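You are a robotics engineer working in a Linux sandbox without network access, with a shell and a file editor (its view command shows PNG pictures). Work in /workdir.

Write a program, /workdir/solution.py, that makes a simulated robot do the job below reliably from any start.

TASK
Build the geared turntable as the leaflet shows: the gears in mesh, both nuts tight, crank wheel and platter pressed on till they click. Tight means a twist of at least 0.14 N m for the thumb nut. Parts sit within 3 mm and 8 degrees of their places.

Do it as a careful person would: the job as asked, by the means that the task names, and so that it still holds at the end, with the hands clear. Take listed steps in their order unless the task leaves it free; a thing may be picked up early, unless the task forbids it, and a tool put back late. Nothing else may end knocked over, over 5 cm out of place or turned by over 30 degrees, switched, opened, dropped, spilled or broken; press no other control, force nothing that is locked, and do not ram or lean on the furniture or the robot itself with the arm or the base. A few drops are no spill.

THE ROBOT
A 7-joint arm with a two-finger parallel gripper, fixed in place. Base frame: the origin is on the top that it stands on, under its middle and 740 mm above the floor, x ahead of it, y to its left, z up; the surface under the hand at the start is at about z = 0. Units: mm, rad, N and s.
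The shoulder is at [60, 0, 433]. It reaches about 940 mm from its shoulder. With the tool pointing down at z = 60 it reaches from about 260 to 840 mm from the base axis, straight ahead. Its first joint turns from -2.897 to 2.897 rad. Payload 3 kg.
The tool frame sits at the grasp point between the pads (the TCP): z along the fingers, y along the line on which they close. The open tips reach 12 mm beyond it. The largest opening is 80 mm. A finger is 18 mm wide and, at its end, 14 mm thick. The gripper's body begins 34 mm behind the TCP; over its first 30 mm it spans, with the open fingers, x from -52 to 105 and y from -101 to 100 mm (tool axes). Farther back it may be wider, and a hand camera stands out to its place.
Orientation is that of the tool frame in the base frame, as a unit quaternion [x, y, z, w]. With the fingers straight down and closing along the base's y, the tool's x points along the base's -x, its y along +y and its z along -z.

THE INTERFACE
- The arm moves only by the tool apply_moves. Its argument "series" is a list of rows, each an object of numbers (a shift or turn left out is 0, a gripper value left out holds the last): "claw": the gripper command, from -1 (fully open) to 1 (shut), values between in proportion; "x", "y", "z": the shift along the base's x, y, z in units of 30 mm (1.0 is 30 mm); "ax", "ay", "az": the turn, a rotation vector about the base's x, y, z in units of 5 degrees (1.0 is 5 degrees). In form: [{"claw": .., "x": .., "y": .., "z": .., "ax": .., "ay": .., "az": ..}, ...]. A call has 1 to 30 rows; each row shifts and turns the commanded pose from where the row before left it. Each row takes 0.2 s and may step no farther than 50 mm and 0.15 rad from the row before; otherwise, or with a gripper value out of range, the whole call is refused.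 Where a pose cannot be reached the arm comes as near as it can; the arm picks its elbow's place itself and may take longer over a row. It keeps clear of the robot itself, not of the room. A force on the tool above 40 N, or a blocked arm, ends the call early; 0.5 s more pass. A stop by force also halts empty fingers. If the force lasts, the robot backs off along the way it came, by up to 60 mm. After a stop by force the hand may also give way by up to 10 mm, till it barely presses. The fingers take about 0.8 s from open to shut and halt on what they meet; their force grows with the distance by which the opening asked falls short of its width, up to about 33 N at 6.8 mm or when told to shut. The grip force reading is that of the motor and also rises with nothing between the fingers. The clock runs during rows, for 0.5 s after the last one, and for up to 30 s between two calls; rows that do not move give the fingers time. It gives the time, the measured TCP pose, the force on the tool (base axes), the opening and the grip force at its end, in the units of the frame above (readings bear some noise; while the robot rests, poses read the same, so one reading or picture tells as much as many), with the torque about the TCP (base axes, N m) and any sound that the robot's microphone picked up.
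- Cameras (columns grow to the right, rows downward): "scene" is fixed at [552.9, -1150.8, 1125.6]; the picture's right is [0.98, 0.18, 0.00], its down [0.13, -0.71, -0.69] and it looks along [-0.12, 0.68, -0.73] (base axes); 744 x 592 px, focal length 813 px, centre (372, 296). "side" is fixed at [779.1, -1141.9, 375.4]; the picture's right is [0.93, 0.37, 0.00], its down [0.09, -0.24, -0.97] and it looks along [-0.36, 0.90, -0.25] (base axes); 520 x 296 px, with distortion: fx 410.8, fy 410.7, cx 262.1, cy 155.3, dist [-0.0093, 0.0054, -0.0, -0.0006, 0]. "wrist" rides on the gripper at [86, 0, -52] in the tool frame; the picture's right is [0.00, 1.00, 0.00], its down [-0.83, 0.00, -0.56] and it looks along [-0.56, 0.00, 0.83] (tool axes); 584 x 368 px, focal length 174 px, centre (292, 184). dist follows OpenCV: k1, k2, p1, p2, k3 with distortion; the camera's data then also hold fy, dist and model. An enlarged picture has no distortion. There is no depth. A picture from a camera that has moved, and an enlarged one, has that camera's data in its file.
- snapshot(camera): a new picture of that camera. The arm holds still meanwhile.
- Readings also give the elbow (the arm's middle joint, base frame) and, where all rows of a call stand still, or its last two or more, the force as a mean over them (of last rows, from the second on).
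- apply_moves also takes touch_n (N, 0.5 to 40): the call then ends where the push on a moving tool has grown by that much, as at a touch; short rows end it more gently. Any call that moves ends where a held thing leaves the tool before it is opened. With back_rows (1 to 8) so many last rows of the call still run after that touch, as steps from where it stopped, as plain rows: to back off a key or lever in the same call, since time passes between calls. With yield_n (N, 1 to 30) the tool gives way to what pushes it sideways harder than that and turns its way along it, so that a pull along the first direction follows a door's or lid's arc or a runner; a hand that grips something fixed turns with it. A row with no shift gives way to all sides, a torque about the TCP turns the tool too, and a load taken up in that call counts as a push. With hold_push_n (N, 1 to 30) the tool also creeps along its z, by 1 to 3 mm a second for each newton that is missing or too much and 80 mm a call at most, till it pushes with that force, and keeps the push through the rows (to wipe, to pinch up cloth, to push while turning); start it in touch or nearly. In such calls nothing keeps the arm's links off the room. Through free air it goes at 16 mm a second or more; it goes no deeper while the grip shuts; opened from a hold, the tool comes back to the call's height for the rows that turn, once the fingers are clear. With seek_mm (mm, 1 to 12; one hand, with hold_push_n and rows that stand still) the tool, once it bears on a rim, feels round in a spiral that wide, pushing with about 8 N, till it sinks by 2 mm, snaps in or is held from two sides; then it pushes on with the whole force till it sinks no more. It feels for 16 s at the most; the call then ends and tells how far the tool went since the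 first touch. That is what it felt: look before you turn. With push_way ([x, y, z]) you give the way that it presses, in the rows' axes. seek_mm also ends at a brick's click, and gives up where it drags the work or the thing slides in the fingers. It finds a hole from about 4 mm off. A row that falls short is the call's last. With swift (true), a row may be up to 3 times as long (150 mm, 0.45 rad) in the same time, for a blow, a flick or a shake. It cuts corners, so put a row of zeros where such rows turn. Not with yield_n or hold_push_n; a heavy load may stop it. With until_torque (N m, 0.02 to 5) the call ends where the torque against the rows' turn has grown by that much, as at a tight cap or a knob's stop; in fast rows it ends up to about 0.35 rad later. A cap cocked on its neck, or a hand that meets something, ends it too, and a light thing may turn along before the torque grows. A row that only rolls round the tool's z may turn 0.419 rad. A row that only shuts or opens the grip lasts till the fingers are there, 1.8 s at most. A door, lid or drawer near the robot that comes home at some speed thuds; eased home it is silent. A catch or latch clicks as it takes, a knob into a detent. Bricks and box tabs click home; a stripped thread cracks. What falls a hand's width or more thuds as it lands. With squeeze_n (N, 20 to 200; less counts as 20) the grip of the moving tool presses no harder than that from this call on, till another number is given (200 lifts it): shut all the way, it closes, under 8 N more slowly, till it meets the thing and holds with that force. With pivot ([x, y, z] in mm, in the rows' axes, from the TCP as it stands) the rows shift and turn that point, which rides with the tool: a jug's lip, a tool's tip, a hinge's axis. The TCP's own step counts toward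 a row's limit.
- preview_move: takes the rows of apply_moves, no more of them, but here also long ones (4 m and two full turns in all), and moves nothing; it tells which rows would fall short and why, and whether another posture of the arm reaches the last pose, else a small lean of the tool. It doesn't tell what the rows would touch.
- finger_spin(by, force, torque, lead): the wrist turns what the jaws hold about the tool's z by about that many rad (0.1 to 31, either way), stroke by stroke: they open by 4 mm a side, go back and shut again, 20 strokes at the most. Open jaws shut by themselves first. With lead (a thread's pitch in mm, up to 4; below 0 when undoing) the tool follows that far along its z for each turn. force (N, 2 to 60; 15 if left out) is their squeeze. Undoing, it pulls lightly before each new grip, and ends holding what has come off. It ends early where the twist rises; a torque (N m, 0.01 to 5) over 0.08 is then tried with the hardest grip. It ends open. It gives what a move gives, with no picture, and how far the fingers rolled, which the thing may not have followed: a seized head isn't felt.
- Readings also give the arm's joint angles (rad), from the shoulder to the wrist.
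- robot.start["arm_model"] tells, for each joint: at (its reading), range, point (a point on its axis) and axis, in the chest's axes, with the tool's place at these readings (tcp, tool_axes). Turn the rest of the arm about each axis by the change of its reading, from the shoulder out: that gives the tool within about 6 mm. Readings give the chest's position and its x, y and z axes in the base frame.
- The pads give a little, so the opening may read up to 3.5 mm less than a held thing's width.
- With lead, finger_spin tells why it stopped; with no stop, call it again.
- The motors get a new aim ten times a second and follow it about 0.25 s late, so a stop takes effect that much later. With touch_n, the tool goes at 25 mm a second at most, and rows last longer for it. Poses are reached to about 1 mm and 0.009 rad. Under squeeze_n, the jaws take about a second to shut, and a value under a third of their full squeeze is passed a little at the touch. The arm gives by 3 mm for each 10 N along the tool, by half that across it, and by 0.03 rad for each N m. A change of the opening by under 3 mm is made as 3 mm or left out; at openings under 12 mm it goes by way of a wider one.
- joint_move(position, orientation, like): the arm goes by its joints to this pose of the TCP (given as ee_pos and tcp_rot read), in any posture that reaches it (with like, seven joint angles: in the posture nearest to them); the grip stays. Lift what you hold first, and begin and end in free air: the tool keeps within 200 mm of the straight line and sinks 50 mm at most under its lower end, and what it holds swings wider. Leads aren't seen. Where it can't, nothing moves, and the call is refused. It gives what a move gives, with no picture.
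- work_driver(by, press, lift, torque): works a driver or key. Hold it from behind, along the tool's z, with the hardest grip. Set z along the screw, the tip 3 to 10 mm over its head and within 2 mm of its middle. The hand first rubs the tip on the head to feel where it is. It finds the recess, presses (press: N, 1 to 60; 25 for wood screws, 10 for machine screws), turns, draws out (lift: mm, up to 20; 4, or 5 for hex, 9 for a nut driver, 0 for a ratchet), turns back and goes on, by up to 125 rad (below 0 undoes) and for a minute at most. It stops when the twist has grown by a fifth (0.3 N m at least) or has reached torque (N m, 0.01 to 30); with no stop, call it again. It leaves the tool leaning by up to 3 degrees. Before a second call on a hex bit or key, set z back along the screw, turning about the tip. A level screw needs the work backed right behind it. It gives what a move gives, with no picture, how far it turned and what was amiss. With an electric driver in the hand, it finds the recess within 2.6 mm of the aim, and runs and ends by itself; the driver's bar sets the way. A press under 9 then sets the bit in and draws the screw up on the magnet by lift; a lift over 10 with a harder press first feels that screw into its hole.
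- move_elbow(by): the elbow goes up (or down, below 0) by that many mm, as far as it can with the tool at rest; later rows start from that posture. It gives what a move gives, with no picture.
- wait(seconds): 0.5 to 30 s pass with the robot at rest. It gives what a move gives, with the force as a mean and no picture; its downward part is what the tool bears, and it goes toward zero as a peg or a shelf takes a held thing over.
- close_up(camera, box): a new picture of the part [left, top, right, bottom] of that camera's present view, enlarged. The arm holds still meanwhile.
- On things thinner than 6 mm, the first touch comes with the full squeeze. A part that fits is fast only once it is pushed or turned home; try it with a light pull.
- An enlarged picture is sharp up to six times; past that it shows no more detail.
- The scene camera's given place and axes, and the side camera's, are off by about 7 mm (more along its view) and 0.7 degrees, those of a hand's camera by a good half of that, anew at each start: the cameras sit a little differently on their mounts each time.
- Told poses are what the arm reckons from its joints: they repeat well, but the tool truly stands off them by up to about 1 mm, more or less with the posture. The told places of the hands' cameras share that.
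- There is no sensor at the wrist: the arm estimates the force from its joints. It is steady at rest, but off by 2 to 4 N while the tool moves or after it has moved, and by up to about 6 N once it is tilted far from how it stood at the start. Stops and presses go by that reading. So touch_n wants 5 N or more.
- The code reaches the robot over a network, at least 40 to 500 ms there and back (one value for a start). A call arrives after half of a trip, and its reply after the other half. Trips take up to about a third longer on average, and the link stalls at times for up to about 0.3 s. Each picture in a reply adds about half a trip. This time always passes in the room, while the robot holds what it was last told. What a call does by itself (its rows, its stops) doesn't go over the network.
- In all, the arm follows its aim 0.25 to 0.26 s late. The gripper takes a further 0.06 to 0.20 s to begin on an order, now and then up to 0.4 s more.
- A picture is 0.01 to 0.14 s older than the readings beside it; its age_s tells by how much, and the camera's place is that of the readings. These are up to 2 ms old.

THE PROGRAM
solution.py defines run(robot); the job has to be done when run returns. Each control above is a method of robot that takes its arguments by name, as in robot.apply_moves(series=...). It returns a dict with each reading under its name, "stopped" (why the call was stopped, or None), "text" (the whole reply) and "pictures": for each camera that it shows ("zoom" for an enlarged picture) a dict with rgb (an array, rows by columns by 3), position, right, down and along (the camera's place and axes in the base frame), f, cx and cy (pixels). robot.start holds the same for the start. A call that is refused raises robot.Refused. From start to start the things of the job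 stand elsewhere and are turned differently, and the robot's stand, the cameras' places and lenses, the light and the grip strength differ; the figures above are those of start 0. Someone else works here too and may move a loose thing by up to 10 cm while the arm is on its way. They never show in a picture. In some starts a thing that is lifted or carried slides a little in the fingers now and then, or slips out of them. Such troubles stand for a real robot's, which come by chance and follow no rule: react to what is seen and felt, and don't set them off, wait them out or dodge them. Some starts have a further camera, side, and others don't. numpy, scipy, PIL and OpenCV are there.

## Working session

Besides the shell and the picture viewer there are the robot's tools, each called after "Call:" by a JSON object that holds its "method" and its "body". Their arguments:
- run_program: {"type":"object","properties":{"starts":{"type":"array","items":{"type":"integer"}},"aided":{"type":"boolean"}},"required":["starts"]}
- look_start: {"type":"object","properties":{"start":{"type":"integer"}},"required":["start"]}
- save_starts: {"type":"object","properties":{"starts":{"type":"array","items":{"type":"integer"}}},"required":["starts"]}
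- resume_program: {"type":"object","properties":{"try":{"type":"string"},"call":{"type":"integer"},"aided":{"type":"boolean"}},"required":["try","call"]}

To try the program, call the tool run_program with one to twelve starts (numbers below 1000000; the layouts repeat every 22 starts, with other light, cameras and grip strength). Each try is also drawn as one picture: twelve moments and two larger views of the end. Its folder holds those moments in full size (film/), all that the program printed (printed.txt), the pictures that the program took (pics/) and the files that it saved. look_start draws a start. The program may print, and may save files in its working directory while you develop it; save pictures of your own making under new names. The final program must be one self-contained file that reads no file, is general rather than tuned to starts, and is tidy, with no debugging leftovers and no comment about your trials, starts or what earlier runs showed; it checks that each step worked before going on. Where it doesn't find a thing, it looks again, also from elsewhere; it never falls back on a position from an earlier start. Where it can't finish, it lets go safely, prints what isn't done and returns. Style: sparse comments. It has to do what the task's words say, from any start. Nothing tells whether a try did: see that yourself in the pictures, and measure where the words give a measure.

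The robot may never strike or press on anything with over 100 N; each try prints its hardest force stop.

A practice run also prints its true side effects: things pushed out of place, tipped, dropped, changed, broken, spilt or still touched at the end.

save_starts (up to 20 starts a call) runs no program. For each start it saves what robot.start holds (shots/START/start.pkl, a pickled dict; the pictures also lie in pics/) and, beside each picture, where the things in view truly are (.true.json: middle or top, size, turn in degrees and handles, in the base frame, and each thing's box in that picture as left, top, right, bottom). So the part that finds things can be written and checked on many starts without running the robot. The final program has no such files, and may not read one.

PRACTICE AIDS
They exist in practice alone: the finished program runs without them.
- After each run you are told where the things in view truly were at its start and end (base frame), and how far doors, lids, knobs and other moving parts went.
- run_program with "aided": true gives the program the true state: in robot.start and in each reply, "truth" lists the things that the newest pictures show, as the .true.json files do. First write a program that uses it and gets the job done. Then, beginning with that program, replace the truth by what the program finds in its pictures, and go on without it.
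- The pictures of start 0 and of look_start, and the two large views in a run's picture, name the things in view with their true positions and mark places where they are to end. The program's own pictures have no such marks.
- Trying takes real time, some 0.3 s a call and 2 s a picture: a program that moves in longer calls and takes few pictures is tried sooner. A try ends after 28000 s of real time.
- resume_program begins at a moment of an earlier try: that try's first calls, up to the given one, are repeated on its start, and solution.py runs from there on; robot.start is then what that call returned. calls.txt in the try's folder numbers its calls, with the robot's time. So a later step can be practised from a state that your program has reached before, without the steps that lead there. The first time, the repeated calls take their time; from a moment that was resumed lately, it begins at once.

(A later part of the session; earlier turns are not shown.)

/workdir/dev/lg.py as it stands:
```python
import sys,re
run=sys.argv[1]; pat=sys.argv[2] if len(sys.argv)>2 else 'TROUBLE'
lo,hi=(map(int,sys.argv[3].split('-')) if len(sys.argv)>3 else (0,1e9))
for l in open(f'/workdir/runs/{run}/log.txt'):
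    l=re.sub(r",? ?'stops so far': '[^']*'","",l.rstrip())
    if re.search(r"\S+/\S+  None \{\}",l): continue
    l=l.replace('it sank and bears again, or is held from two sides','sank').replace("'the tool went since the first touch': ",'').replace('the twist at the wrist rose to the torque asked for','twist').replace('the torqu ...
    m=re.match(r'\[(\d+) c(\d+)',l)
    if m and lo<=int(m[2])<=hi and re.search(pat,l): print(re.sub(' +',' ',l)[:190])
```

Call:
{"method": "run_program", "body": {"starts": [45,44,46,49,54,56,57,58,59,60,61,30], "aided": true}}

```text
start 45: the program ran to its end; ended at 1670 s after 1428 calls; force stops 0; side effects: none; picture: runs/042_start45/film.png
truly, at the start (base frame, mm): thrust bearing middle [560.0, -518.0, 4.0], turned -53.0 degrees; bridge pillar middle [654.0, -109.0, 18.0], turned -90.0 degrees; thrust bearing middle [822.0, -196.0, 4.0], turned -132.0 degrees; bridge pillar middle [784.0, -286.0, 18.0], turned -55.0 degrees; short spacer middle [444.0, -277.0, 8.0], turned -171.0 degrees; long spacer middle [547.0, 6.0, 13.0], turned 116.0 degrees; drive gear middle [335.0, -166.0, 24.0], turned -89.0 degrees; double gear middle [505.0, 45.0, 9.0], turned 34.0 degrees; double gear middle [490.0, -336.0, 9.0], turned -15.0 degrees; platter gear middle [242.0, 109.0, 15.0], turned -62.0 degrees; gear bridge middle [567.0, -114.0, 15.0], turned -49.0 degrees; thumb nut middle [728.0, -266.0, 6.0], turned 8.0 degrees; thumb nut middle [733.0, -149.0, 6.0], turned -179.0 degrees; crank wheel middle [314.0, -313.0, 20.0], turned -136.0 degrees; platter middle [755.0, -451.0, 10.0], turned -33.0 degrees; turntable base middle [516.0, -191.0, 32.0], turned -45.0 degrees
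truly, at the end (base frame, mm): thrust bearing middle [477.0, -151.0, 13.0], turned -24.0 degrees; bridge pillar middle [450.0, -124.0, 27.0], turned -100.0 degrees; thrust bearing middle [503.0, -177.0, 14.0], turned 169.0 degrees; bridge pillar middle [580.0, -256.0, 27.0], turned -66.0 degrees; short spacer middle [528.0, -203.0, 18.0], turned -154.0 degrees; long spacer middle [553.0, -229.0, 22.0], turned 93.0 degrees; drive gear middle [477.0, -151.0, 40.0], turned -109.0 degrees; double gear middle [528.0, -203.0, 34.0], turned 11.0 degrees; double gear middle [502.0, -177.0, 26.0], turned 21.0 degrees; platter gear middle [553.0, -229.0, 49.0], turned -139.0 degrees; gear bridge middle [515.0, -191.0, 47.0], turned -46.0 degrees; thumb nut middle [580.0, -256.0, 56.0], turned -16.0 degrees; thumb nut middle [450.0, -124.0, 56.0], turned 110.0 degrees; crank wheel middle [477.0, -151.0, 74.0], turned -113.0 degrees; platter middle [553.0, -229.0, 63.0], turned -21.0 degrees; turntable base middle [515.0, -190.0, 32.0], turned -45.0 degrees
15 built; troubles 3 t 1669.6 pill:137 thum:427 cran:91

start 44: the program ran to its end; ended at 1763 s after 1317 calls; force stops 1, the hardest at 40 N; side effects: none; picture: runs/042_start44/film.png
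truly, at the start (base frame, mm): thrust bearing middle [555.0, -379.0, 4.0], turned -173.0 degrees; bridge pillar middle [696.0, -320.0, 18.0], turned -110.0 degrees; thrust bearing middle [480.0, -413.0, 4.0], turned -3.0 degrees; bridge pillar middle [604.0, -370.0, 18.0], turned 149.0 degrees; short spacer middle [364.0, -84.0, 8.0], turned 49.0 degrees; long spacer middle [657.0, -406.0, 13.0], turned 14.0 degrees; drive gear middle [325.0, 25.0, 24.0], turned -24.0 degrees; double gear middle [299.0, -121.0, 9.0], turned -78.0 degrees; double gear middle [311.0, -362.0, 9.0], turned -77.0 degrees; platter gear middle [229.0, -285.0, 15.0], turned 164.0 degrees; gear bridge middle [597.0, -166.0, 15.0], turned -35.0 degrees; thumb nut middle [630.0, -314.0, 6.0], turned -46.0 degrees; thumb nut middle [697.0, -252.0, 6.0], turned -27.0 degrees; crank wheel middle [409.0, -38.0, 20.0], turned -36.0 degrees; platter middle [790.0, -392.0, 10.0], turned 174.0 degrees; turntable base middle [481.0, -226.0, 32.0], turned -45.0 degrees
truly, at the end (base frame, mm): thrust bearing middle [468.0, -215.0, 14.0], turned -156.0 degrees; bridge pillar middle [546.0, -293.0, 27.0], turned -114.0 degrees; thrust bearing middle [442.0, -189.0, 13.0], turned 22.0 degrees; bridge pillar middle [414.0, -162.0, 27.0], turned 157.0 degrees; long spacer middle [519.0, -266.0, 22.0], turned 22.0 degrees; drive gear middle [442.0, -189.0, 40.0], turned -56.0 degrees; double gear middle [494.0, -240.0, 34.0], turned -74.0 degrees; double gear middle [467.0, -215.0, 26.0], turned -48.0 degrees; platter gear middle [519.0, -266.0, 49.0], turned -170.0 degrees; gear bridge middle [480.0, -228.0, 47.0], turned -45.0 degrees; thumb nut middle [414.0, -162.0, 56.0], turned -59.0 degrees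; thumb nut middle [546.0, -293.0, 56.0], turned -40.0 degrees; crank wheel middle [442.0, -189.0, 74.0], turned -116.0 degrees; platter middle [519.0, -266.0, 63.0], turned 133.0 degrees; turntable base middle [480.0, -228.0, 32.0], turned -45.0 degrees; parts rest middle [597.0, -166.0, 6.0], turned -35.0 degrees
15 built; troubles 1 t 1763.4 thru:125 doub:156 thum:468

start 46: the program ran to its end; ended at 1608 s after 1371 calls; force stops 0; side effects: none; picture: runs/042_start46/film.png
truly, at the start (base frame, mm): thrust bearing middle [313.0, -81.0, 4.0], turned -108.0 degrees; bridge pillar middle [344.0, 0.0, 18.0], turned 110.0 degrees; thrust bearing middle [285.0, 50.0, 4.0], turned -83.0 degrees; bridge pillar middle [286.0, 146.0, 18.0], turned -153.0 degrees; short spacer middle [497.0, 315.0, 8.0], turned -12.0 degrees; long spacer middle [486.0, -74.0, 13.0], turned -139.0 degrees; drive gear middle [470.0, 358.0, 24.0], turned -82.0 degrees; double gear middle [662.0, 469.0, 9.0], turned -55.0 degrees; double gear middle [422.0, 291.0, 9.0], turned -47.0 degrees; platter gear middle [764.0, 286.0, 15.0], turned -3.0 degrees; gear bridge middle [653.0, 154.0, 15.0], turned -127.0 degrees; thumb nut middle [392.0, 3.0, 6.0], turned -45.0 degrees; thumb nut middle [400.0, 191.0, 6.0], turned 145.0 degrees; crank wheel middle [570.0, 386.0, 20.0], turned -77.0 degrees; platter middle [431.0, 58.0, 10.0], turned 2.0 degrees; turntable base middle [552.0, 226.0, 32.0], turned -135.0 degrees
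truly, at the end (base frame, mm): thrust bearing middle [590.0, 263.0, 13.0], turned -68.0 degrees; bridge pillar middle [617.0, 289.0, 27.0], turned 140.0 degrees; thrust bearing middle [564.0, 237.0, 14.0], turned -68.0 degrees; bridge pillar middle [485.0, 159.0, 27.0], turned -158.0 degrees; short spacer middle [538.0, 211.0, 18.0], turned -50.0 degrees; long spacer middle [512.0, 186.0, 22.0], turned -114.0 degrees; drive gear middle [590.0, 262.0, 40.0], turned -99.0 degrees; double gear middle [538.0, 211.0, 34.0], turned -84.0 degrees; double gear middle [564.0, 237.0, 26.0], turned -59.0 degrees; platter gear middle [511.0, 185.0, 49.0], turned -1.0 degrees; gear bridge middle [551.0, 224.0, 47.0], turned -136.0 degrees; thumb nut middle [484.0, 159.0, 56.0], turned -39.0 degrees; thumb nut middle [617.0, 289.0, 56.0], turned 140.0 degrees; crank wheel middle [590.0, 262.0, 74.0], turned -98.0 degrees; platter middle [511.0, 185.0, 63.0], turned -4.0 degrees; turntable base middle [551.0, 224.0, 32.0], turned -135.0 degrees
15 built; troubles 0 t 1608.4 long:86 driv:76 brid:80

start 49: the program ran to its end; ended at 1650 s after 1331 calls; force stops 0; side effects: none; picture: runs/042_start49/film.png
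truly, at the start (base frame, mm): thrust bearing middle [478.0, 57.0, 4.0], turned -6.0 degrees; bridge pillar middle [688.0, 123.0, 18.0], turned -10.0 degrees; thrust bearing middle [557.0, -31.0, 4.0], turned 87.0 degrees; bridge pillar middle [501.0, 4.0, 18.0], turned 9.0 degrees; short spacer middle [407.0, 8.0, 8.0], turned 89.0 degrees; long spacer middle [558.0, 34.0, 13.0], turned 63.0 degrees; drive gear middle [363.0, 279.0, 24.0], turned 65.0 degrees; double gear middle [277.0, 216.0, 9.0], turned -178.0 degrees; double gear middle [164.0, 270.0, 9.0], turned -142.0 degrees; platter gear middle [365.0, -71.0, 15.0], turned -37.0 degrees; gear bridge middle [523.0, 245.0, 15.0], turned 12.0 degrees; thumb nut middle [677.0, 67.0, 6.0], turned 52.0 degrees; thumb nut middle [828.0, 313.0, 6.0], turned -57.0 degrees; crank wheel middle [297.0, 68.0, 20.0], turned 70.0 degrees; platter middle [702.0, 266.0, 10.0], turned 5.0 degrees; leaflet middle [544.0, 432.0, 133.0], turned -2.0 degrees
truly, at the end (base frame, mm): thrust bearing middle [481.0, 131.0, 14.0], turned 69.0 degrees; bridge pillar middle [592.0, 129.0, 27.0], turned -11.0 degrees; thrust bearing middle [445.0, 131.0, 13.0], turned 114.0 degrees; bridge pillar middle [407.0, 130.0, 27.0], turned 30.0 degrees; short spacer middle [518.0, 130.0, 18.0], turned 109.0 degrees; long spacer middle [554.0, 130.0, 22.0], turned 75.0 degrees; drive gear middle [444.0, 131.0, 40.0], turned 27.0 degrees; double gear middle [481.0, 130.0, 26.0], turned 143.0 degrees; double gear middle [518.0, 130.0, 34.0], turned -150.0 degrees; platter gear middle [554.0, 130.0, 49.0], turned -6.0 degrees; gear bridge middle [499.0, 130.0, 47.0], turned 0.0 degrees; thumb nut middle [406.0, 131.0, 56.0], turned 57.0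 degrees; thumb nut middle [592.0, 130.0, 56.0], turned -100.0 degrees; crank wheel middle [444.0, 131.0, 74.0], turned 30.0 degrees; platter middle [554.0, 130.0, 63.0], turned -66.0 degrees; turntable base middle [499.0, 130.0, 32.0], turned 0.0 degrees
15 built; troubles 1 t 1649.5 plat:90 brid:211 thum:439

start 54: the program ran to its end; ended at 1667 s after 1345 calls; force stops 0; side effects: none; picture: runs/042_start54/film.png
truly, at the start (base frame, mm): thrust bearing middle [707.0, 201.0, 4.0], turned 135.0 degrees; bridge pillar middle [650.0, 252.0, 18.0], turned -9.0 degrees; thrust bearing middle [764.0, 406.0, 4.0], turned 66.0 degrees; bridge pillar middle [682.0, 378.0, 18.0], turned -28.0 degrees; short spacer middle [453.0, 43.0, 8.0], turned -97.0 degrees; long spacer middle [549.0, 314.0, 13.0], turned -168.0 degrees; drive gear middle [595.0, 104.0, 24.0], turned -37.0 degrees; double gear middle [264.0, 243.0, 9.0], turned -35.0 degrees; double gear middle [480.0, 119.0, 9.0], turned 1.0 degrees; platter gear middle [392.0, 106.0, 15.0], turned -82.0 degrees; gear bridge middle [494.0, 384.0, 15.0], turned -6.0 degrees; thumb nut middle [826.0, 203.0, 6.0], turned -85.0 degrees; thumb nut middle [773.0, 47.0, 6.0], turned 173.0 degrees; crank wheel middle [306.0, 352.0, 20.0], turned 128.0 degrees; platter middle [766.0, 287.0, 10.0], turned 103.0 degrees; parts rest middle [494.0, 384.0, 6.0], turned -6.0 degrees
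truly, at the end (base frame, mm): thrust bearing middle [444.0, 231.0, 13.0], turned 156.0 degrees; bridge pillar middle [406.0, 232.0, 27.0], turned -2.0 degrees; thrust bearing middle [481.0, 231.0, 14.0], turned 67.0 degrees; bridge pillar middle [592.0, 228.0, 27.0], turned -170.0 degrees; short spacer middle [517.0, 230.0, 18.0], turned -72.0 degrees; long spacer middle [554.0, 230.0, 22.0], turned 140.0 degrees; drive gear middle [444.0, 231.0, 40.0], turned -65.0 degrees; double gear middle [517.0, 230.0, 34.0], turned -73.0 degrees; double gear middle [480.0, 230.0, 26.0], turned 51.0 degrees; platter gear middle [553.0, 229.0, 49.0], turned -46.0 degrees; gear bridge middle [499.0, 230.0, 47.0], turned -1.0 degrees; thumb nut middle [592.0, 229.0, 56.0], turned -97.0 degrees; thumb nut middle [406.0, 232.0, 56.0], turned -170.0 degrees; crank wheel middle [444.0, 231.0, 74.0], turned 54.0 degrees; platter middle [553.0, 229.0, 63.0], turned 71.0 degrees; turntable base middle [499.0, 230.0, 32.0], turned -1.0 degrees
15 built; troubles 2 t 1667.4 plat:76 pill:150 cran:189

start 56: the program ran to its end; ended at 1500 s after 1266 calls; force stops 0; side effects: none; picture: runs/042_start56/film.png
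truly, at the start (base frame, mm): thrust bearing middle [254.0, 765.0, 4.0], turned 83.0 degrees; bridge pillar middle [51.0, 792.0, 18.0], turned -92.0 degrees; thrust bearing middle [271.0, 538.0, 4.0], turned 79.0 degrees; bridge pillar middle [81.0, 760.0, 18.0], turned -59.0 degrees; short spacer middle [105.0, 654.0, 8.0], turned -166.0 degrees; long spacer middle [204.0, 588.0, 13.0], turned -42.0 degrees; drive gear middle [289.0, 155.0, 24.0], turned -28.0 degrees; double gear middle [53.0, 267.0, 9.0], turned 155.0 degrees; double gear middle [408.0, 294.0, 9.0], turned 163.0 degrees; platter gear middle [289.0, 245.0, 15.0], turned -155.0 degrees; gear bridge middle [52.0, 501.0, 15.0], turned 86.0 degrees; thumb nut middle [116.0, 610.0, 6.0], turned 139.0 degrees; thumb nut middle [364.0, 456.0, 6.0], turned -154.0 degrees; crank wheel middle [271.0, 405.0, 20.0], turned 137.0 degrees; platter middle [35.0, 651.0, 10.0], turned 93.0 degrees; turntable base middle [170.0, 450.0, 32.0], turned 90.0 degrees
truly, at the end (base frame, mm): thrust bearing middle [170.0, 431.0, 14.0], turned 89.0 degrees; bridge pillar middle [171.0, 542.0, 27.0], turned -114.0 degrees; thrust bearing middle [170.0, 395.0, 13.0], turned 110.0 degrees; bridge pillar middle [170.0, 356.0, 27.0], turned -72.0 degrees; short spacer middle [170.0, 467.0, 18.0], turned -174.0 degrees; long spacer middle [171.0, 504.0, 22.0], turned -44.0 degrees; drive gear middle [169.0, 394.0, 40.0], turned -32.0 degrees; double gear middle [170.0, 467.0, 34.0], turned -19.0 degrees; double gear middle [170.0, 431.0, 26.0], turned -145.0 degrees; platter gear middle [171.0, 504.0, 49.0], turned -132.0 degrees; gear bridge middle [171.0, 449.0, 47.0], turned 89.0 degrees; thumb nut middle [171.0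, 542.0, 56.0], turned 54.0 degrees; thumb nut middle [169.0, 356.0, 56.0], turned -154.0 degrees; crank wheel middle [169.0, 394.0, 74.0], turned 144.0 degrees; platter middle [171.0, 504.0, 63.0], turned 42.0 degrees; turntable base middle [170.0, 449.0, 32.0], turned 89.0 degrees
15 built; troubles 0 t 1499.9 thru:132 thum:352 cran:98

start 57: the program ran to its end; ended at 1663 s after 1264 calls; force stops 0; side effects: none; picture: runs/042_start57/film.png
truly, at the start (base frame, mm): thrust bearing middle [613.0, 128.0, 4.0], turned -50.0 degrees; bridge pillar middle [723.0, 278.0, 18.0], turned -5.0 degrees; thrust bearing middle [702.0, 229.0, 4.0], turned 98.0 degrees; bridge pillar middle [686.0, 128.0, 18.0], turned 18.0 degrees; short spacer middle [618.0, 317.0, 8.0], turned -98.0 degrees; long spacer middle [683.0, -9.0, 13.0], turned 7.0 degrees; drive gear middle [519.0, 19.0, 24.0], turned 131.0 degrees; double gear middle [224.0, -12.0, 9.0], turned 128.0 degrees; double gear middle [240.0, 94.0, 9.0], turned -4.0 degrees; platter gear middle [194.0, 317.0, 15.0], turned 142.0 degrees; gear bridge middle [401.0, 308.0, 15.0], turned 1.0 degrees; thumb nut middle [776.0, 13.0, 6.0], turned -134.0 degrees; thumb nut middle [651.0, 81.0, 6.0], turned 112.0 degrees; crank wheel middle [252.0, 216.0, 20.0], turned -47.0 degrees; platter middle [772.0, 351.0, 10.0], turned 17.0 degrees; leaflet middle [346.0, 503.0, 133.0], turned 3.0 degrees
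truly, at the end (base frame, mm): thrust bearing middle [395.0, 180.0, 13.0], turned -23.0 degrees; bridge pillar middle [543.0, 179.0, 27.0], turned 104.0 degrees; thrust bearing middle [431.0, 180.0, 14.0], turned 91.0 degrees; bridge pillar middle [357.0, 179.0, 27.0], turned 40.0 degrees; short spacer middle [468.0, 179.0, 18.0], turned -114.0 degrees; long spacer middle [505.0, 179.0, 22.0], turned 30.0 degrees; drive gear middle [394.0, 179.0, 40.0], turned 153.0 degrees; double gear middle [468.0, 179.0, 34.0], turned 138.0 degrees; double gear middle [432.0, 179.0, 26.0], turned -10.0 degrees; platter gear middle [504.0, 179.0, 49.0], turned 93.0 degrees; gear bridge middle [450.0, 179.0, 47.0], turned 0.0 degrees; thumb nut middle [543.0, 179.0, 56.0], turned -124.0 degrees; thumb nut middle [357.0, 179.0, 56.0], turned 121.0 degrees; crank wheel middle [394.0, 179.0, 74.0], turned -89.0 degrees; platter middle [504.0, 179.0, 63.0], turned -23.0 degrees; turntable base middle [450.0, 179.0, 32.0], turned 0.0 degrees
15 built; troubles 0 t 1663.4 plat:89 pill:202 brid:84

start 58: the program ran to its end; ended at 1496 s after 1197 calls; force stops 0; side effects: none; picture: runs/042_start58/film.png
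truly, at the start (base frame, mm): thrust bearing middle [689.0, -225.0, 4.0], turned -122.0 degrees; bridge pillar middle [544.0, -317.0, 18.0], turned 156.0 degrees; thrust bearing middle [619.0, -320.0, 4.0], turned 32.0 degrees; bridge pillar middle [722.0, -165.0, 18.0], turned 167.0 degrees; short spacer middle [433.0, -279.0, 8.0], turned -177.0 degrees; long spacer middle [569.0, -501.0, 13.0], turned 71.0 degrees; drive gear middle [390.0, -331.0, 24.0], turned 95.0 degrees; double gear middle [191.0, -186.0, 9.0], turned 125.0 degrees; double gear middle [435.0, -23.0, 9.0], turned -4.0 degrees; platter gear middle [296.0, -61.0, 15.0], turned -68.0 degrees; gear bridge middle [610.0, -90.0, 15.0], turned -20.0 degrees; thumb nut middle [390.0, -200.0, 6.0], turned -148.0 degrees; thumb nut middle [697.0, -270.0, 6.0], turned 49.0 degrees; crank wheel middle [274.0, -244.0, 20.0], turned 53.0 degrees; platter middle [745.0, -400.0, 10.0], turned -151.0 degrees; parts rest middle [610.0, -90.0, 6.0], turned -20.0 degrees
truly, at the end (base frame, mm): thrust bearing middle [503.0, -178.0, 14.0], turned -113.0 degrees; bridge pillar middle [450.0, -125.0, 27.0], turned 169.0 degrees; thrust bearing middle [477.0, -152.0, 13.0], turned 38.0 degrees; bridge pillar middle [580.0, -258.0, 27.0], turned 153.0 degrees; short spacer middle [528.0, -205.0, 18.0], turned -148.0 degrees; long spacer middle [554.0, -230.0, 22.0], turned 93.0 degrees; drive gear middle [477.0, -152.0, 40.0], turned 131.0 degrees; double gear middle [528.0, -204.0, 34.0], turned 160.0 degrees; double gear middle [502.0, -178.0, 26.0], turned -39.0 degrees; platter gear middle [554.0, -230.0, 49.0], turned -93.0 degrees; gear bridge middle [516.0, -192.0, 47.0], turned -46.0 degrees; thumb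 nut middle [450.0, -125.0, 56.0], turned -104.0 degrees; thumb nut middle [580.0, -258.0, 56.0], turned 36.0 degrees; crank wheel middle [477.0, -152.0, 74.0], turned 76.0 degrees; platter middle [554.0, -230.0, 63.0], turned -159.0 degrees; turntable base middle [515.0, -191.0, 32.0], turned -45.0 degrees
15 built; troubles 0 t 1496.1 thru:111 thum:292 plat:125

start 59: the program ran to its end; ended at 1928 s after 1355 calls; force stops 1, the hardest at 40 N; side effects: none; picture: runs/042_start59/film.png
truly, at the start (base frame, mm): thrust bearing middle [596.0, -278.0, 4.0], turned 88.0 degrees; bridge pillar middle [760.0, -352.0, 18.0], turned 137.0 degrees; thrust bearing middle [701.0, -431.0, 4.0], turned 23.0 degrees; bridge pillar middle [368.0, -260.0, 18.0], turned 138.0 degrees; short spacer middle [438.0, -283.0, 8.0], turned 126.0 degrees; long spacer middle [395.0, -233.0, 13.0], turned 146.0 degrees; drive gear middle [368.0, 113.0, 24.0], turned 42.0 degrees; double gear middle [239.0, -254.0, 9.0], turned -93.0 degrees; double gear middle [300.0, -163.0, 9.0], turned 21.0 degrees; platter gear middle [249.0, 71.0, 15.0], turned 15.0 degrees; gear bridge middle [630.0, -169.0, 15.0], turned -51.0 degrees; thumb nut middle [659.0, -108.0, 6.0], turned 30.0 degrees; thumb nut middle [481.0, -453.0, 6.0], turned 32.0 degrees; crank wheel middle [392.0, 35.0, 20.0], turned -129.0 degrees; platter middle [427.0, -385.0, 10.0], turned -72.0 degrees; leaflet middle [620.0, 133.0, 133.0], turned -46.0 degrees
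truly, at the end (base frame, mm): thrust bearing middle [439.0, -117.0, 13.0], turned 115.0 degrees; bridge pillar middle [543.0, -221.0, 27.0], turned 136.0 degrees; thrust bearing middle [465.0, -143.0, 14.0], turned 37.0 degrees; bridge pillar middle [412.0, -90.0, 27.0], turned 158.0 degrees; short spacer middle [491.0, -169.0, 18.0], turned 141.0 degrees; long spacer middle [517.0, -194.0, 22.0], turned -170.0 degrees; drive gear middle [439.0, -117.0, 40.0], turned 11.0 degrees; double gear middle [465.0, -143.0, 26.0], turned -52.0 degrees; double gear middle [491.0, -169.0, 34.0], turned 46.0 degrees; platter gear middle [517.0, -194.0, 49.0], turned -20.0 degrees; gear bridge middle [477.0, -156.0, 47.0], turned -45.0 degrees; thumb nut middle [412.0, -90.0, 56.0], turned -48.0 degrees; thumb nut middle [544.0, -221.0, 56.0], turned 45.0 degrees; crank wheel middle [439.0, -117.0, 74.0], turned -109.0 degrees; platter middle [517.0, -194.0, 63.0], turned -82.0 degrees; turntable base middle [478.0, -156.0, 32.0], turned -45.0 degrees
15 built; troubles 2 t 1928.1 thru:187 doub:94 brid:169

start 60: the program ran to its end; ended at 1653 s after 1409 calls; force stops 0; side effects: none; picture: runs/042_start60/film.png
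truly, at the start (base frame, mm): thrust bearing middle [194.0, 675.0, 4.0], turned -79.0 degrees; bridge pillar middle [296.0, 513.0, 18.0], turned -148.0 degrees; thrust bearing middle [368.0, 402.0, 4.0], turned -91.0 degrees; bridge pillar middle [460.0, 735.0, 18.0], turned 83.0 degrees; short spacer middle [466.0, 466.0, 8.0], turned 78.0 degrees; long spacer middle [307.0, 555.0, 13.0], turned 67.0 degrees; drive gear middle [142.0, 297.0, 24.0], turned 124.0 degrees; double gear middle [-27.0, 254.0, 9.0], turned -158.0 degrees; double gear middle [-47.0, 456.0, 9.0], turned -51.0 degrees; platter gear middle [17.0, 344.0, 15.0], turned -94.0 degrees; gear bridge middle [58.0, 568.0, 15.0], turned 33.0 degrees; thumb nut middle [309.0, 363.0, 6.0], turned -166.0 degrees; thumb nut middle [294.0, 665.0, 6.0], turned 76.0 degrees; crank wheel middle [220.0, 401.0, 20.0], turned -42.0 degrees; platter middle [285.0, 763.0, 10.0], turned 146.0 degrees; turntable base middle [156.0, 481.0, 32.0], turned 45.0 degrees
truly, at the end (base frame, mm): thrust bearing middle [144.0, 467.0, 14.0], turned -68.0 degrees; bridge pillar middle [91.0, 413.0, 27.0], turned -87.0 degrees; thrust bearing middle [118.0, 441.0, 13.0], turned -67.0 degrees; bridge pillar middle [222.0, 545.0, 27.0], turned 69.0 degrees; short spacer middle [169.0, 493.0, 18.0], turned 111.0 degrees; long spacer middle [195.0, 519.0, 22.0], turned 69.0 degrees; drive gear middle [118.0, 441.0, 40.0], turned 135.0 degrees; double gear middle [169.0, 493.0, 34.0], turned 153.0 degrees; double gear middle [144.0, 467.0, 26.0], turned -113.0 degrees; platter gear middle [195.0, 519.0, 49.0], turned -134.0 degrees; gear bridge middle [157.0, 480.0, 47.0], turned 45.0 degrees; thumb nut middle [91.0,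 414.0, 56.0], turned 149.0 degrees; thumb nut middle [222.0, 546.0, 56.0], turned 61.0 degrees; crank wheel middle [118.0, 441.0, 74.0], turned -43.0 degrees; platter middle [195.0, 519.0, 63.0], turned 105.0 degrees; turntable base middle [157.0, 480.0, 32.0], turned 45.0 degrees
15 built; troubles 2 t 1652.6 pill:146 pill:168 thum:272

start 61: the program ran to its end; ended at 1525 s after 1178 calls; force stops 0; side effects: none; picture: runs/042_start61/film.png
truly, at the start (base frame, mm): thrust bearing middle [416.0, 105.0, 4.0], turned -175.0 degrees; bridge pillar middle [756.0, 34.0, 18.0], turned 43.0 degrees; thrust bearing middle [640.0, 70.0, 4.0], turned 179.0 degrees; bridge pillar middle [546.0, 28.0, 18.0], turned -101.0 degrees; short spacer middle [508.0, 1.0, 8.0], turned 161.0 degrees; long spacer middle [479.0, 91.0, 13.0], turned -100.0 degrees; drive gear middle [304.0, 210.0, 24.0], turned 103.0 degrees; double gear middle [366.0, 24.0, 9.0], turned -72.0 degrees; double gear middle [264.0, 378.0, 9.0], turned -8.0 degrees; platter gear middle [260.0, -9.0, 15.0], turned 161.0 degrees; gear bridge middle [459.0, 289.0, 15.0], turned 8.0 degrees; thumb nut middle [815.0, 271.0, 6.0], turned -51.0 degrees; thumb nut middle [633.0, 266.0, 6.0], turned 132.0 degrees; crank wheel middle [325.0, 138.0, 20.0], turned 135.0 degrees; platter middle [736.0, 130.0, 10.0], turned 22.0 degrees; parts rest middle [459.0, 289.0, 6.0], turned 8.0 degrees
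truly, at the end (base frame, mm): thrust bearing middle [479.0, 179.0, 13.0], turned 140.0 degrees; bridge pillar middle [590.0, 178.0, 27.0], turned 58.0 degrees; thrust bearing middle [443.0, 180.0, 13.0], turned -158.0 degrees; bridge pillar middle [404.0, 180.0, 27.0], turned -79.0 degrees; short spacer middle [515.0, 179.0, 18.0], turned -177.0 degrees; long spacer middle [552.0, 179.0, 22.0], turned -123.0 degrees; drive gear middle [442.0, 179.0, 40.0], turned 60.0 degrees; double gear middle [516.0, 179.0, 34.0], turned -63.0 degrees; double gear middle [479.0, 179.0, 25.0], turned -25.0 degrees; platter gear middle [552.0, 179.0, 49.0], turned 176.0 degrees; gear bridge middle [497.0, 179.0, 47.0], turned 0.0 degrees; thumb nut middle [590.0, 179.0, 56.0], turned -67.0 degrees; thumb nut middle [404.0, 180.0, 56.0], turned 115.0 degrees; crank wheel middle [442.0, 179.0, 74.0], turned 114.0 degrees; platter middle [552.0, 179.0, 63.0], turned -4.0 degrees; turntable base middle [497.0, 179.0, 32.0], turned 0.0 degrees
15 built; troubles 0 t 1524.4 shor:90 plat:134 brid:85

start 30: the program ran to its end; ended at 1641 s after 1274 calls; force stops 0; side effects: none; picture: runs/042_start30/film.png
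truly, at the start (base frame, mm): thrust bearing middle [364.0, -41.0, 4.0], turned 14.0 degrees; bridge pillar middle [404.0, 140.0, 18.0], turned -57.0 degrees; thrust bearing middle [325.0, 75.0, 4.0], turned -53.0 degrees; bridge pillar middle [389.0, 319.0, 18.0], turned 27.0 degrees; short spacer middle [574.0, 110.0, 8.0], turned 98.0 degrees; long spacer middle [587.0, 163.0, 13.0], turned -108.0 degrees; drive gear middle [662.0, 567.0, 24.0], turned -130.0 degrees; double gear middle [495.0, 483.0, 9.0], turned -59.0 degrees; double gear middle [703.0, 407.0, 9.0], turned 37.0 degrees; platter gear middle [358.0, 417.0, 15.0], turned -17.0 degrees; gear bridge middle [538.0, 227.0, 15.0], turned -137.0 degrees; thumb nut middle [301.0, 116.0, 6.0], turned -7.0 degrees; thumb nut middle [317.0, 231.0, 6.0], turned -89.0 degrees; crank wheel middle [837.0, 340.0, 20.0], turned -148.0 degrees; platter middle [447.0, 66.0, 10.0], turned 96.0 degrees; turntable base middle [481.0, 297.0, 32.0], turned -135.0 degrees
truly, at the end (base frame, mm): thrust bearing middle [521.0, 333.0, 13.0], turned 65.0 degrees; bridge pillar middle [415.0, 230.0, 27.0], turned -50.0 degrees; thrust bearing middle [495.0, 308.0, 14.0], turned -22.0 degrees; bridge pillar middle [548.0, 360.0, 27.0], turned -34.0 degrees; short spacer middle [468.0, 282.0, 18.0], turned 173.0 degrees; long spacer middle [442.0, 257.0, 22.0], turned -66.0 degrees; drive gear middle [521.0, 334.0, 40.0], turned -132.0 degrees; double gear middle [495.0, 308.0, 26.0], turned -83.0 degrees; double gear middle [469.0, 282.0, 34.0], turned 29.0 degrees; platter gear middle [443.0, 257.0, 49.0], turned -43.0 degrees; gear bridge middle [481.0, 296.0, 47.0], turned -136.0 degrees; thumb nut middle [415.0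, 230.0, 56.0], turned -19.0 degrees; thumb nut middle [548.0, 360.0, 56.0], turned -141.0 degrees; crank wheel middle [521.0, 334.0, 74.0], turned -129.0 degrees; platter middle [443.0, 257.0, 63.0], turned 134.0 degrees; turntable base middle [481.0, 295.0, 32.0], turned -136.0 degrees
15 built; troubles 2 t 1641.1 thum:450 thum:300 plat:103
```

```bash
cd /workdir && for s in 45 44 46 49 54 56 57 58 59 60 61 30; do echo "== $s twist: $(grep -h TWIST runs/042_start$s/log.txt | awk '{print $NF}' | tr '\n' ' ') snaps: $(grep -ciE 'snap|click' runs/042_start$s/log.txt) jm: $(grep -c joint_move runs/042_start$s/calls.txt)"; grep -hE "TROUBLE|passed its limit" runs/042_start$s/log.txt | grep -v injected | cut -c1-170; done
```

```text
== 45 twist: 0.211 0.133 0.219  snaps: 2 jm: 3
[159 c154 v64] TROUBLE the part is not where it was gripped @check_hold<pick<fetch<build
[412 c378 v123] TROUBLE the double gear is no longer there @pick<fetch<build
[1118 c967 v248] TROUBLE the part is not where it was gripped @check_hold<pick<fetch<build
== 44 twist: 0.221 0.277  snaps: 2 jm: 4
[657 c525 v169]    close_in/pick  row 18: the force on the tool passed its limit at 40 N (the readings are from after the stop)  p[ 229.4 -286.1   20.9] F[0. 1. 2.] w27.3
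[657 c525 v169] TROUBLE the fingers met something @close_in<pick<fetch<build
== 46 twist: 0.229 0.126 0.130 0.245  snaps: 2 jm: 4
== 49 twist: 0.229 0.172  snaps: 2 jm: 3
[1193 c978 v257] TROUBLE the thumb nut is no longer there @pick<fetch<build
== 54 twist: 0.237 0.246  snaps: 2 jm: 3
[424 c368 v116] TROUBLE the double gear is no longer there @pick<fetch<build
[1488 c1205 v271] TROUBLE the crank wheel is no longer there @pick<fetch<build
== 56 twist: 0.240 0.219  snaps: 2 jm: 3
== 57 twist: 0.168 0.211  snaps: 2 jm: 2
== 58 twist: 0.289 0.169  snaps: 2 jm: 1
== 59 twist: 0.217 0.194  snaps: 2 jm: 3
[297 c226 v84] TROUBLE the thrust bearing is no longer there @pick<fetch<build
[811 c599 v179]    close_in/pick  row 18: the force on the tool passed its limit at 40 N (the readings are from after the stop)  p[ 552.9 -340.5   20.5] F[-3.  3. 17.] w2
[811 c599 v179] TROUBLE the fingers met something @close_in<pick<fetch<build
== 60 twist: 0.309 0.251  snaps: 2 jm: 5
[358 c335 v117] TROUBLE the double gear is no longer there @pick<fetch<build
[527 c488 v162] TROUBLE the arm was stopped (stopped in row 6: the held thing left the tool; the commanded pose is now the measured one) @move<travel<thread_on<build
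== 61 twist: 0.309 0.166  snaps: 2 jm: 2
== 30 twist: 0.359 0.238  snaps: 2 jm: 3
[755 c614 v184] TROUBLE the thumb nut is no longer there @pick<fetch<build
[863 c683 v200] TROUBLE the arm was stopped (stopped in row 3: the held thing left the tool; the commanded pose is now the measured one) @move<travel<thread_on<build
```

```bash
cd /workdir && python3 dev/lg.py 042_start44 '.' 515-560 | cut -c1-200; echo; python3 dev/lg.py 042_start59 '.' 590-640 | cut -c1-200; grep -h "close_in/pick" runs/0[23]*/log.txt runs/04*/log.txt | cut -c1-170 | tail -20; grep -h "joint_move" runs/042_start{45,44,60}/log.txt | cut -c1-150
```

```text
[647 c521 v169] LINEUP platter gear [ 228.9 -286.2 -1.2] t[0. 0.] y44.3 m0.86 lean0 plainTrue Terr[-0.1 -1.2 -1.7] y164 t0
[657 c525 v169] close_in/pick row 18: the force on the tool passed its limit at 40 N (the readings are from after the stop) p[ 229.4 -286.1 20.9] F[0. 1. 2.] w27.3
[657 c525 v169] TROUBLE the fingers met something @close_in<pick<fetch<build
[669 c536 v172] TRUE [([228.0, -286.0, 15.0], 0)] count1 [0.86]
[669 c536 v172] RECOVERED
[674 c539 v173] base6 [ 0.2 -0.16] 0.04 m0.76
[680 c546 v175] LINEUP platter gear [ 228.5 -286.6 -1.3] t[0. 0.] y44.2 m0.86 lean0 plainTrue Terr[ 0.5 -0.6 -1.8] y164 t0
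[693 c555 v177] hand [ 0.2 -0.1 22.2] t[ 0.3 -0.1] y60.2 m0.63 was [-0.2 0. 22.3] w12.7 Terr[ 0.3 -1.5 -1.1] y165 t0
[696 c557 v178] hand [ 0.9 -0.2 21.8] t[-0.5 0.2] y60.7 m0.70 was [ 0.2 -0.1 22.2] w12.7 Terr[-0.1 -0.2 -1.5] y165 t0

[796 c591 v179] LINEUP platter gear [ 552.8 -339.9 -0.8] t[0. 0.] y-38.6 m0.80 lean0 plainTrue Terr[-0.2 0.1 -1.3] y-39 t0
[811 c599 v179] close_in/pick row 18: the force on the tool passed its limit at 40 N (the readings are from after the stop) p[ 552.9 -340.5 20.5] F[-3. 3. 17.] w27.2
[811 c599 v179] TROUBLE the fingers met something @close_in<pick<fetch<build
[823 c611 v183] TRUE [([553.0, -340.0, 15.0], 0)] count1 [0.8]
[823 c611 v183] RECOVERED
[829 c614 v184] base6 [-0.03 0.05] -0.08 m0.77
[834 c622 v187] LINEUP platter gear [ 552.8 -340.5 -0.8] t[0. 0.] y-38.6 m0.80 lean0 plainTrue Terr[-0.2 -0.5 -1.3] y-39 t0
[846 c629 v189] hand [ 0.1 -0.2 21.5] t[-0. 0.2] y159.4 m0.73 was [ 0.1 0. 21.6] w12.6 Terr[ 0.7 -0.4 -1.2] y-39 t0
[850 c631 v190] hand [-0. -0.1 21.6] t[-0.5 0.1] y159.5 m0.66 was [ 0.1 -0.2 21.5] w12.6 Terr[ 0.6 -0.1 -0.6] y-39 t0
[854 c635 v191] hand [ 0.2 -0.1 21.5] t[-0.5 0. ] y159.5 m0.64 was [ 0.1 -0.2 21.5] w12.6 Terr[ 0.2 0.1 -0.6] y-17 t0
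[854 c636 v192] base0 [0.07 0.05] 0.06 m0.79
[860 c638 v192] lower 37: -0.3 F0
[862 c639 v192] lower 35: -0.5 F1
[862 c639 v192] press 35.0: -0.5 F1/12
[457 c304 v112]    close_in/pick  row 8: touch  p[271.1 111.7  59.1] F[-0. -2.  7.] w26.6
[1058 c798 v277]    close_in/pick  row 18: touch  p[287.5 489.6  20.6] F[0. 1. 3.] w40.3
[1033 c861 v316]    close_in/pick  row 11: touch  p[252.2 114.6  42. ] F[ 1. -1. -0.] w27.0
[1074 c890 v322]    close_in/pick  row 10: the force on the tool passed its limit at 45 N (the readings are from after the stop)  p[251.2 116.9  41.6] F[ 1. -0. -0.] w27.
[657 c525 v169]    close_in/pick  row 18: the force on the tool passed its limit at 40 N (the readings are from after the stop)  p[ 229.4 -286.1   20.9] F[0. 1. 2.] w27.3
[811 c599 v179]    close_in/pick  row 18: the force on the tool passed its limit at 40 N (the readings are from after the stop)  p[ 552.9 -340.5   20.5] F[-3.  3. 17.] w2
[981 c831 v231]    let_go/drive_home joint_move None  p[ 488.6 -135.8  399.8] F[ 1. -1. -0.] w79.5
[1298 c1089 v259]    let_go/drive_home joint_move None  p[ 464.  -197.7  399.5] F[ 2. -1.  0.] w80.0
[1408 c1186 v261]    let_go/drive_home joint_move None  p[ 463.9 -197.4  399.8] F[ 1. -0.  2.] w80.0
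[588 c465 v147]    overlook/rescue joint_move None  p[ 372.6 -323.6  399.8] F[1. 1. 1.] w66.2
[1052 c801 v222]    let_go/drive_home joint_move None  p[ 468.9 -187.5  399.6] F[1. 0. 2.] w79.9
[1337 c1001 v252]    overlook/rescue joint_move None  p[ 386.6 -310.1  400.1] F[ 1.  2. -1.] w33.5
[1526 c1119 v263]    let_go/drive_home joint_move None  p[ 445.2 -232.4  399.7] F[0. 1. 0.] w79.9
[370 c343 v117]    let_go/free_hand joint_move None  p[-42.4 438.3 400. ] F[-3.  1. -0.] w79.6
[599 c539 v173]    overlook/rescue joint_move None  p[-37.6 439.1 399.8] F[0. 0. 2.] w24.9
[738 c651 v204]    overlook/rescue joint_move None  p[313.9 371.  400.1] F[ 1. -0.  0.] w28.2
[1192 c1016 v289]    let_go/drive_home joint_move None  p[ 94.4 448.5 399.9] F[-2.  1.  0.] w80.0
[1430 c1201 v301]    let_go/drive_home joint_move None  p[187.8 431.3 399.6] F[ 0.  0. -0.] w79.8
```

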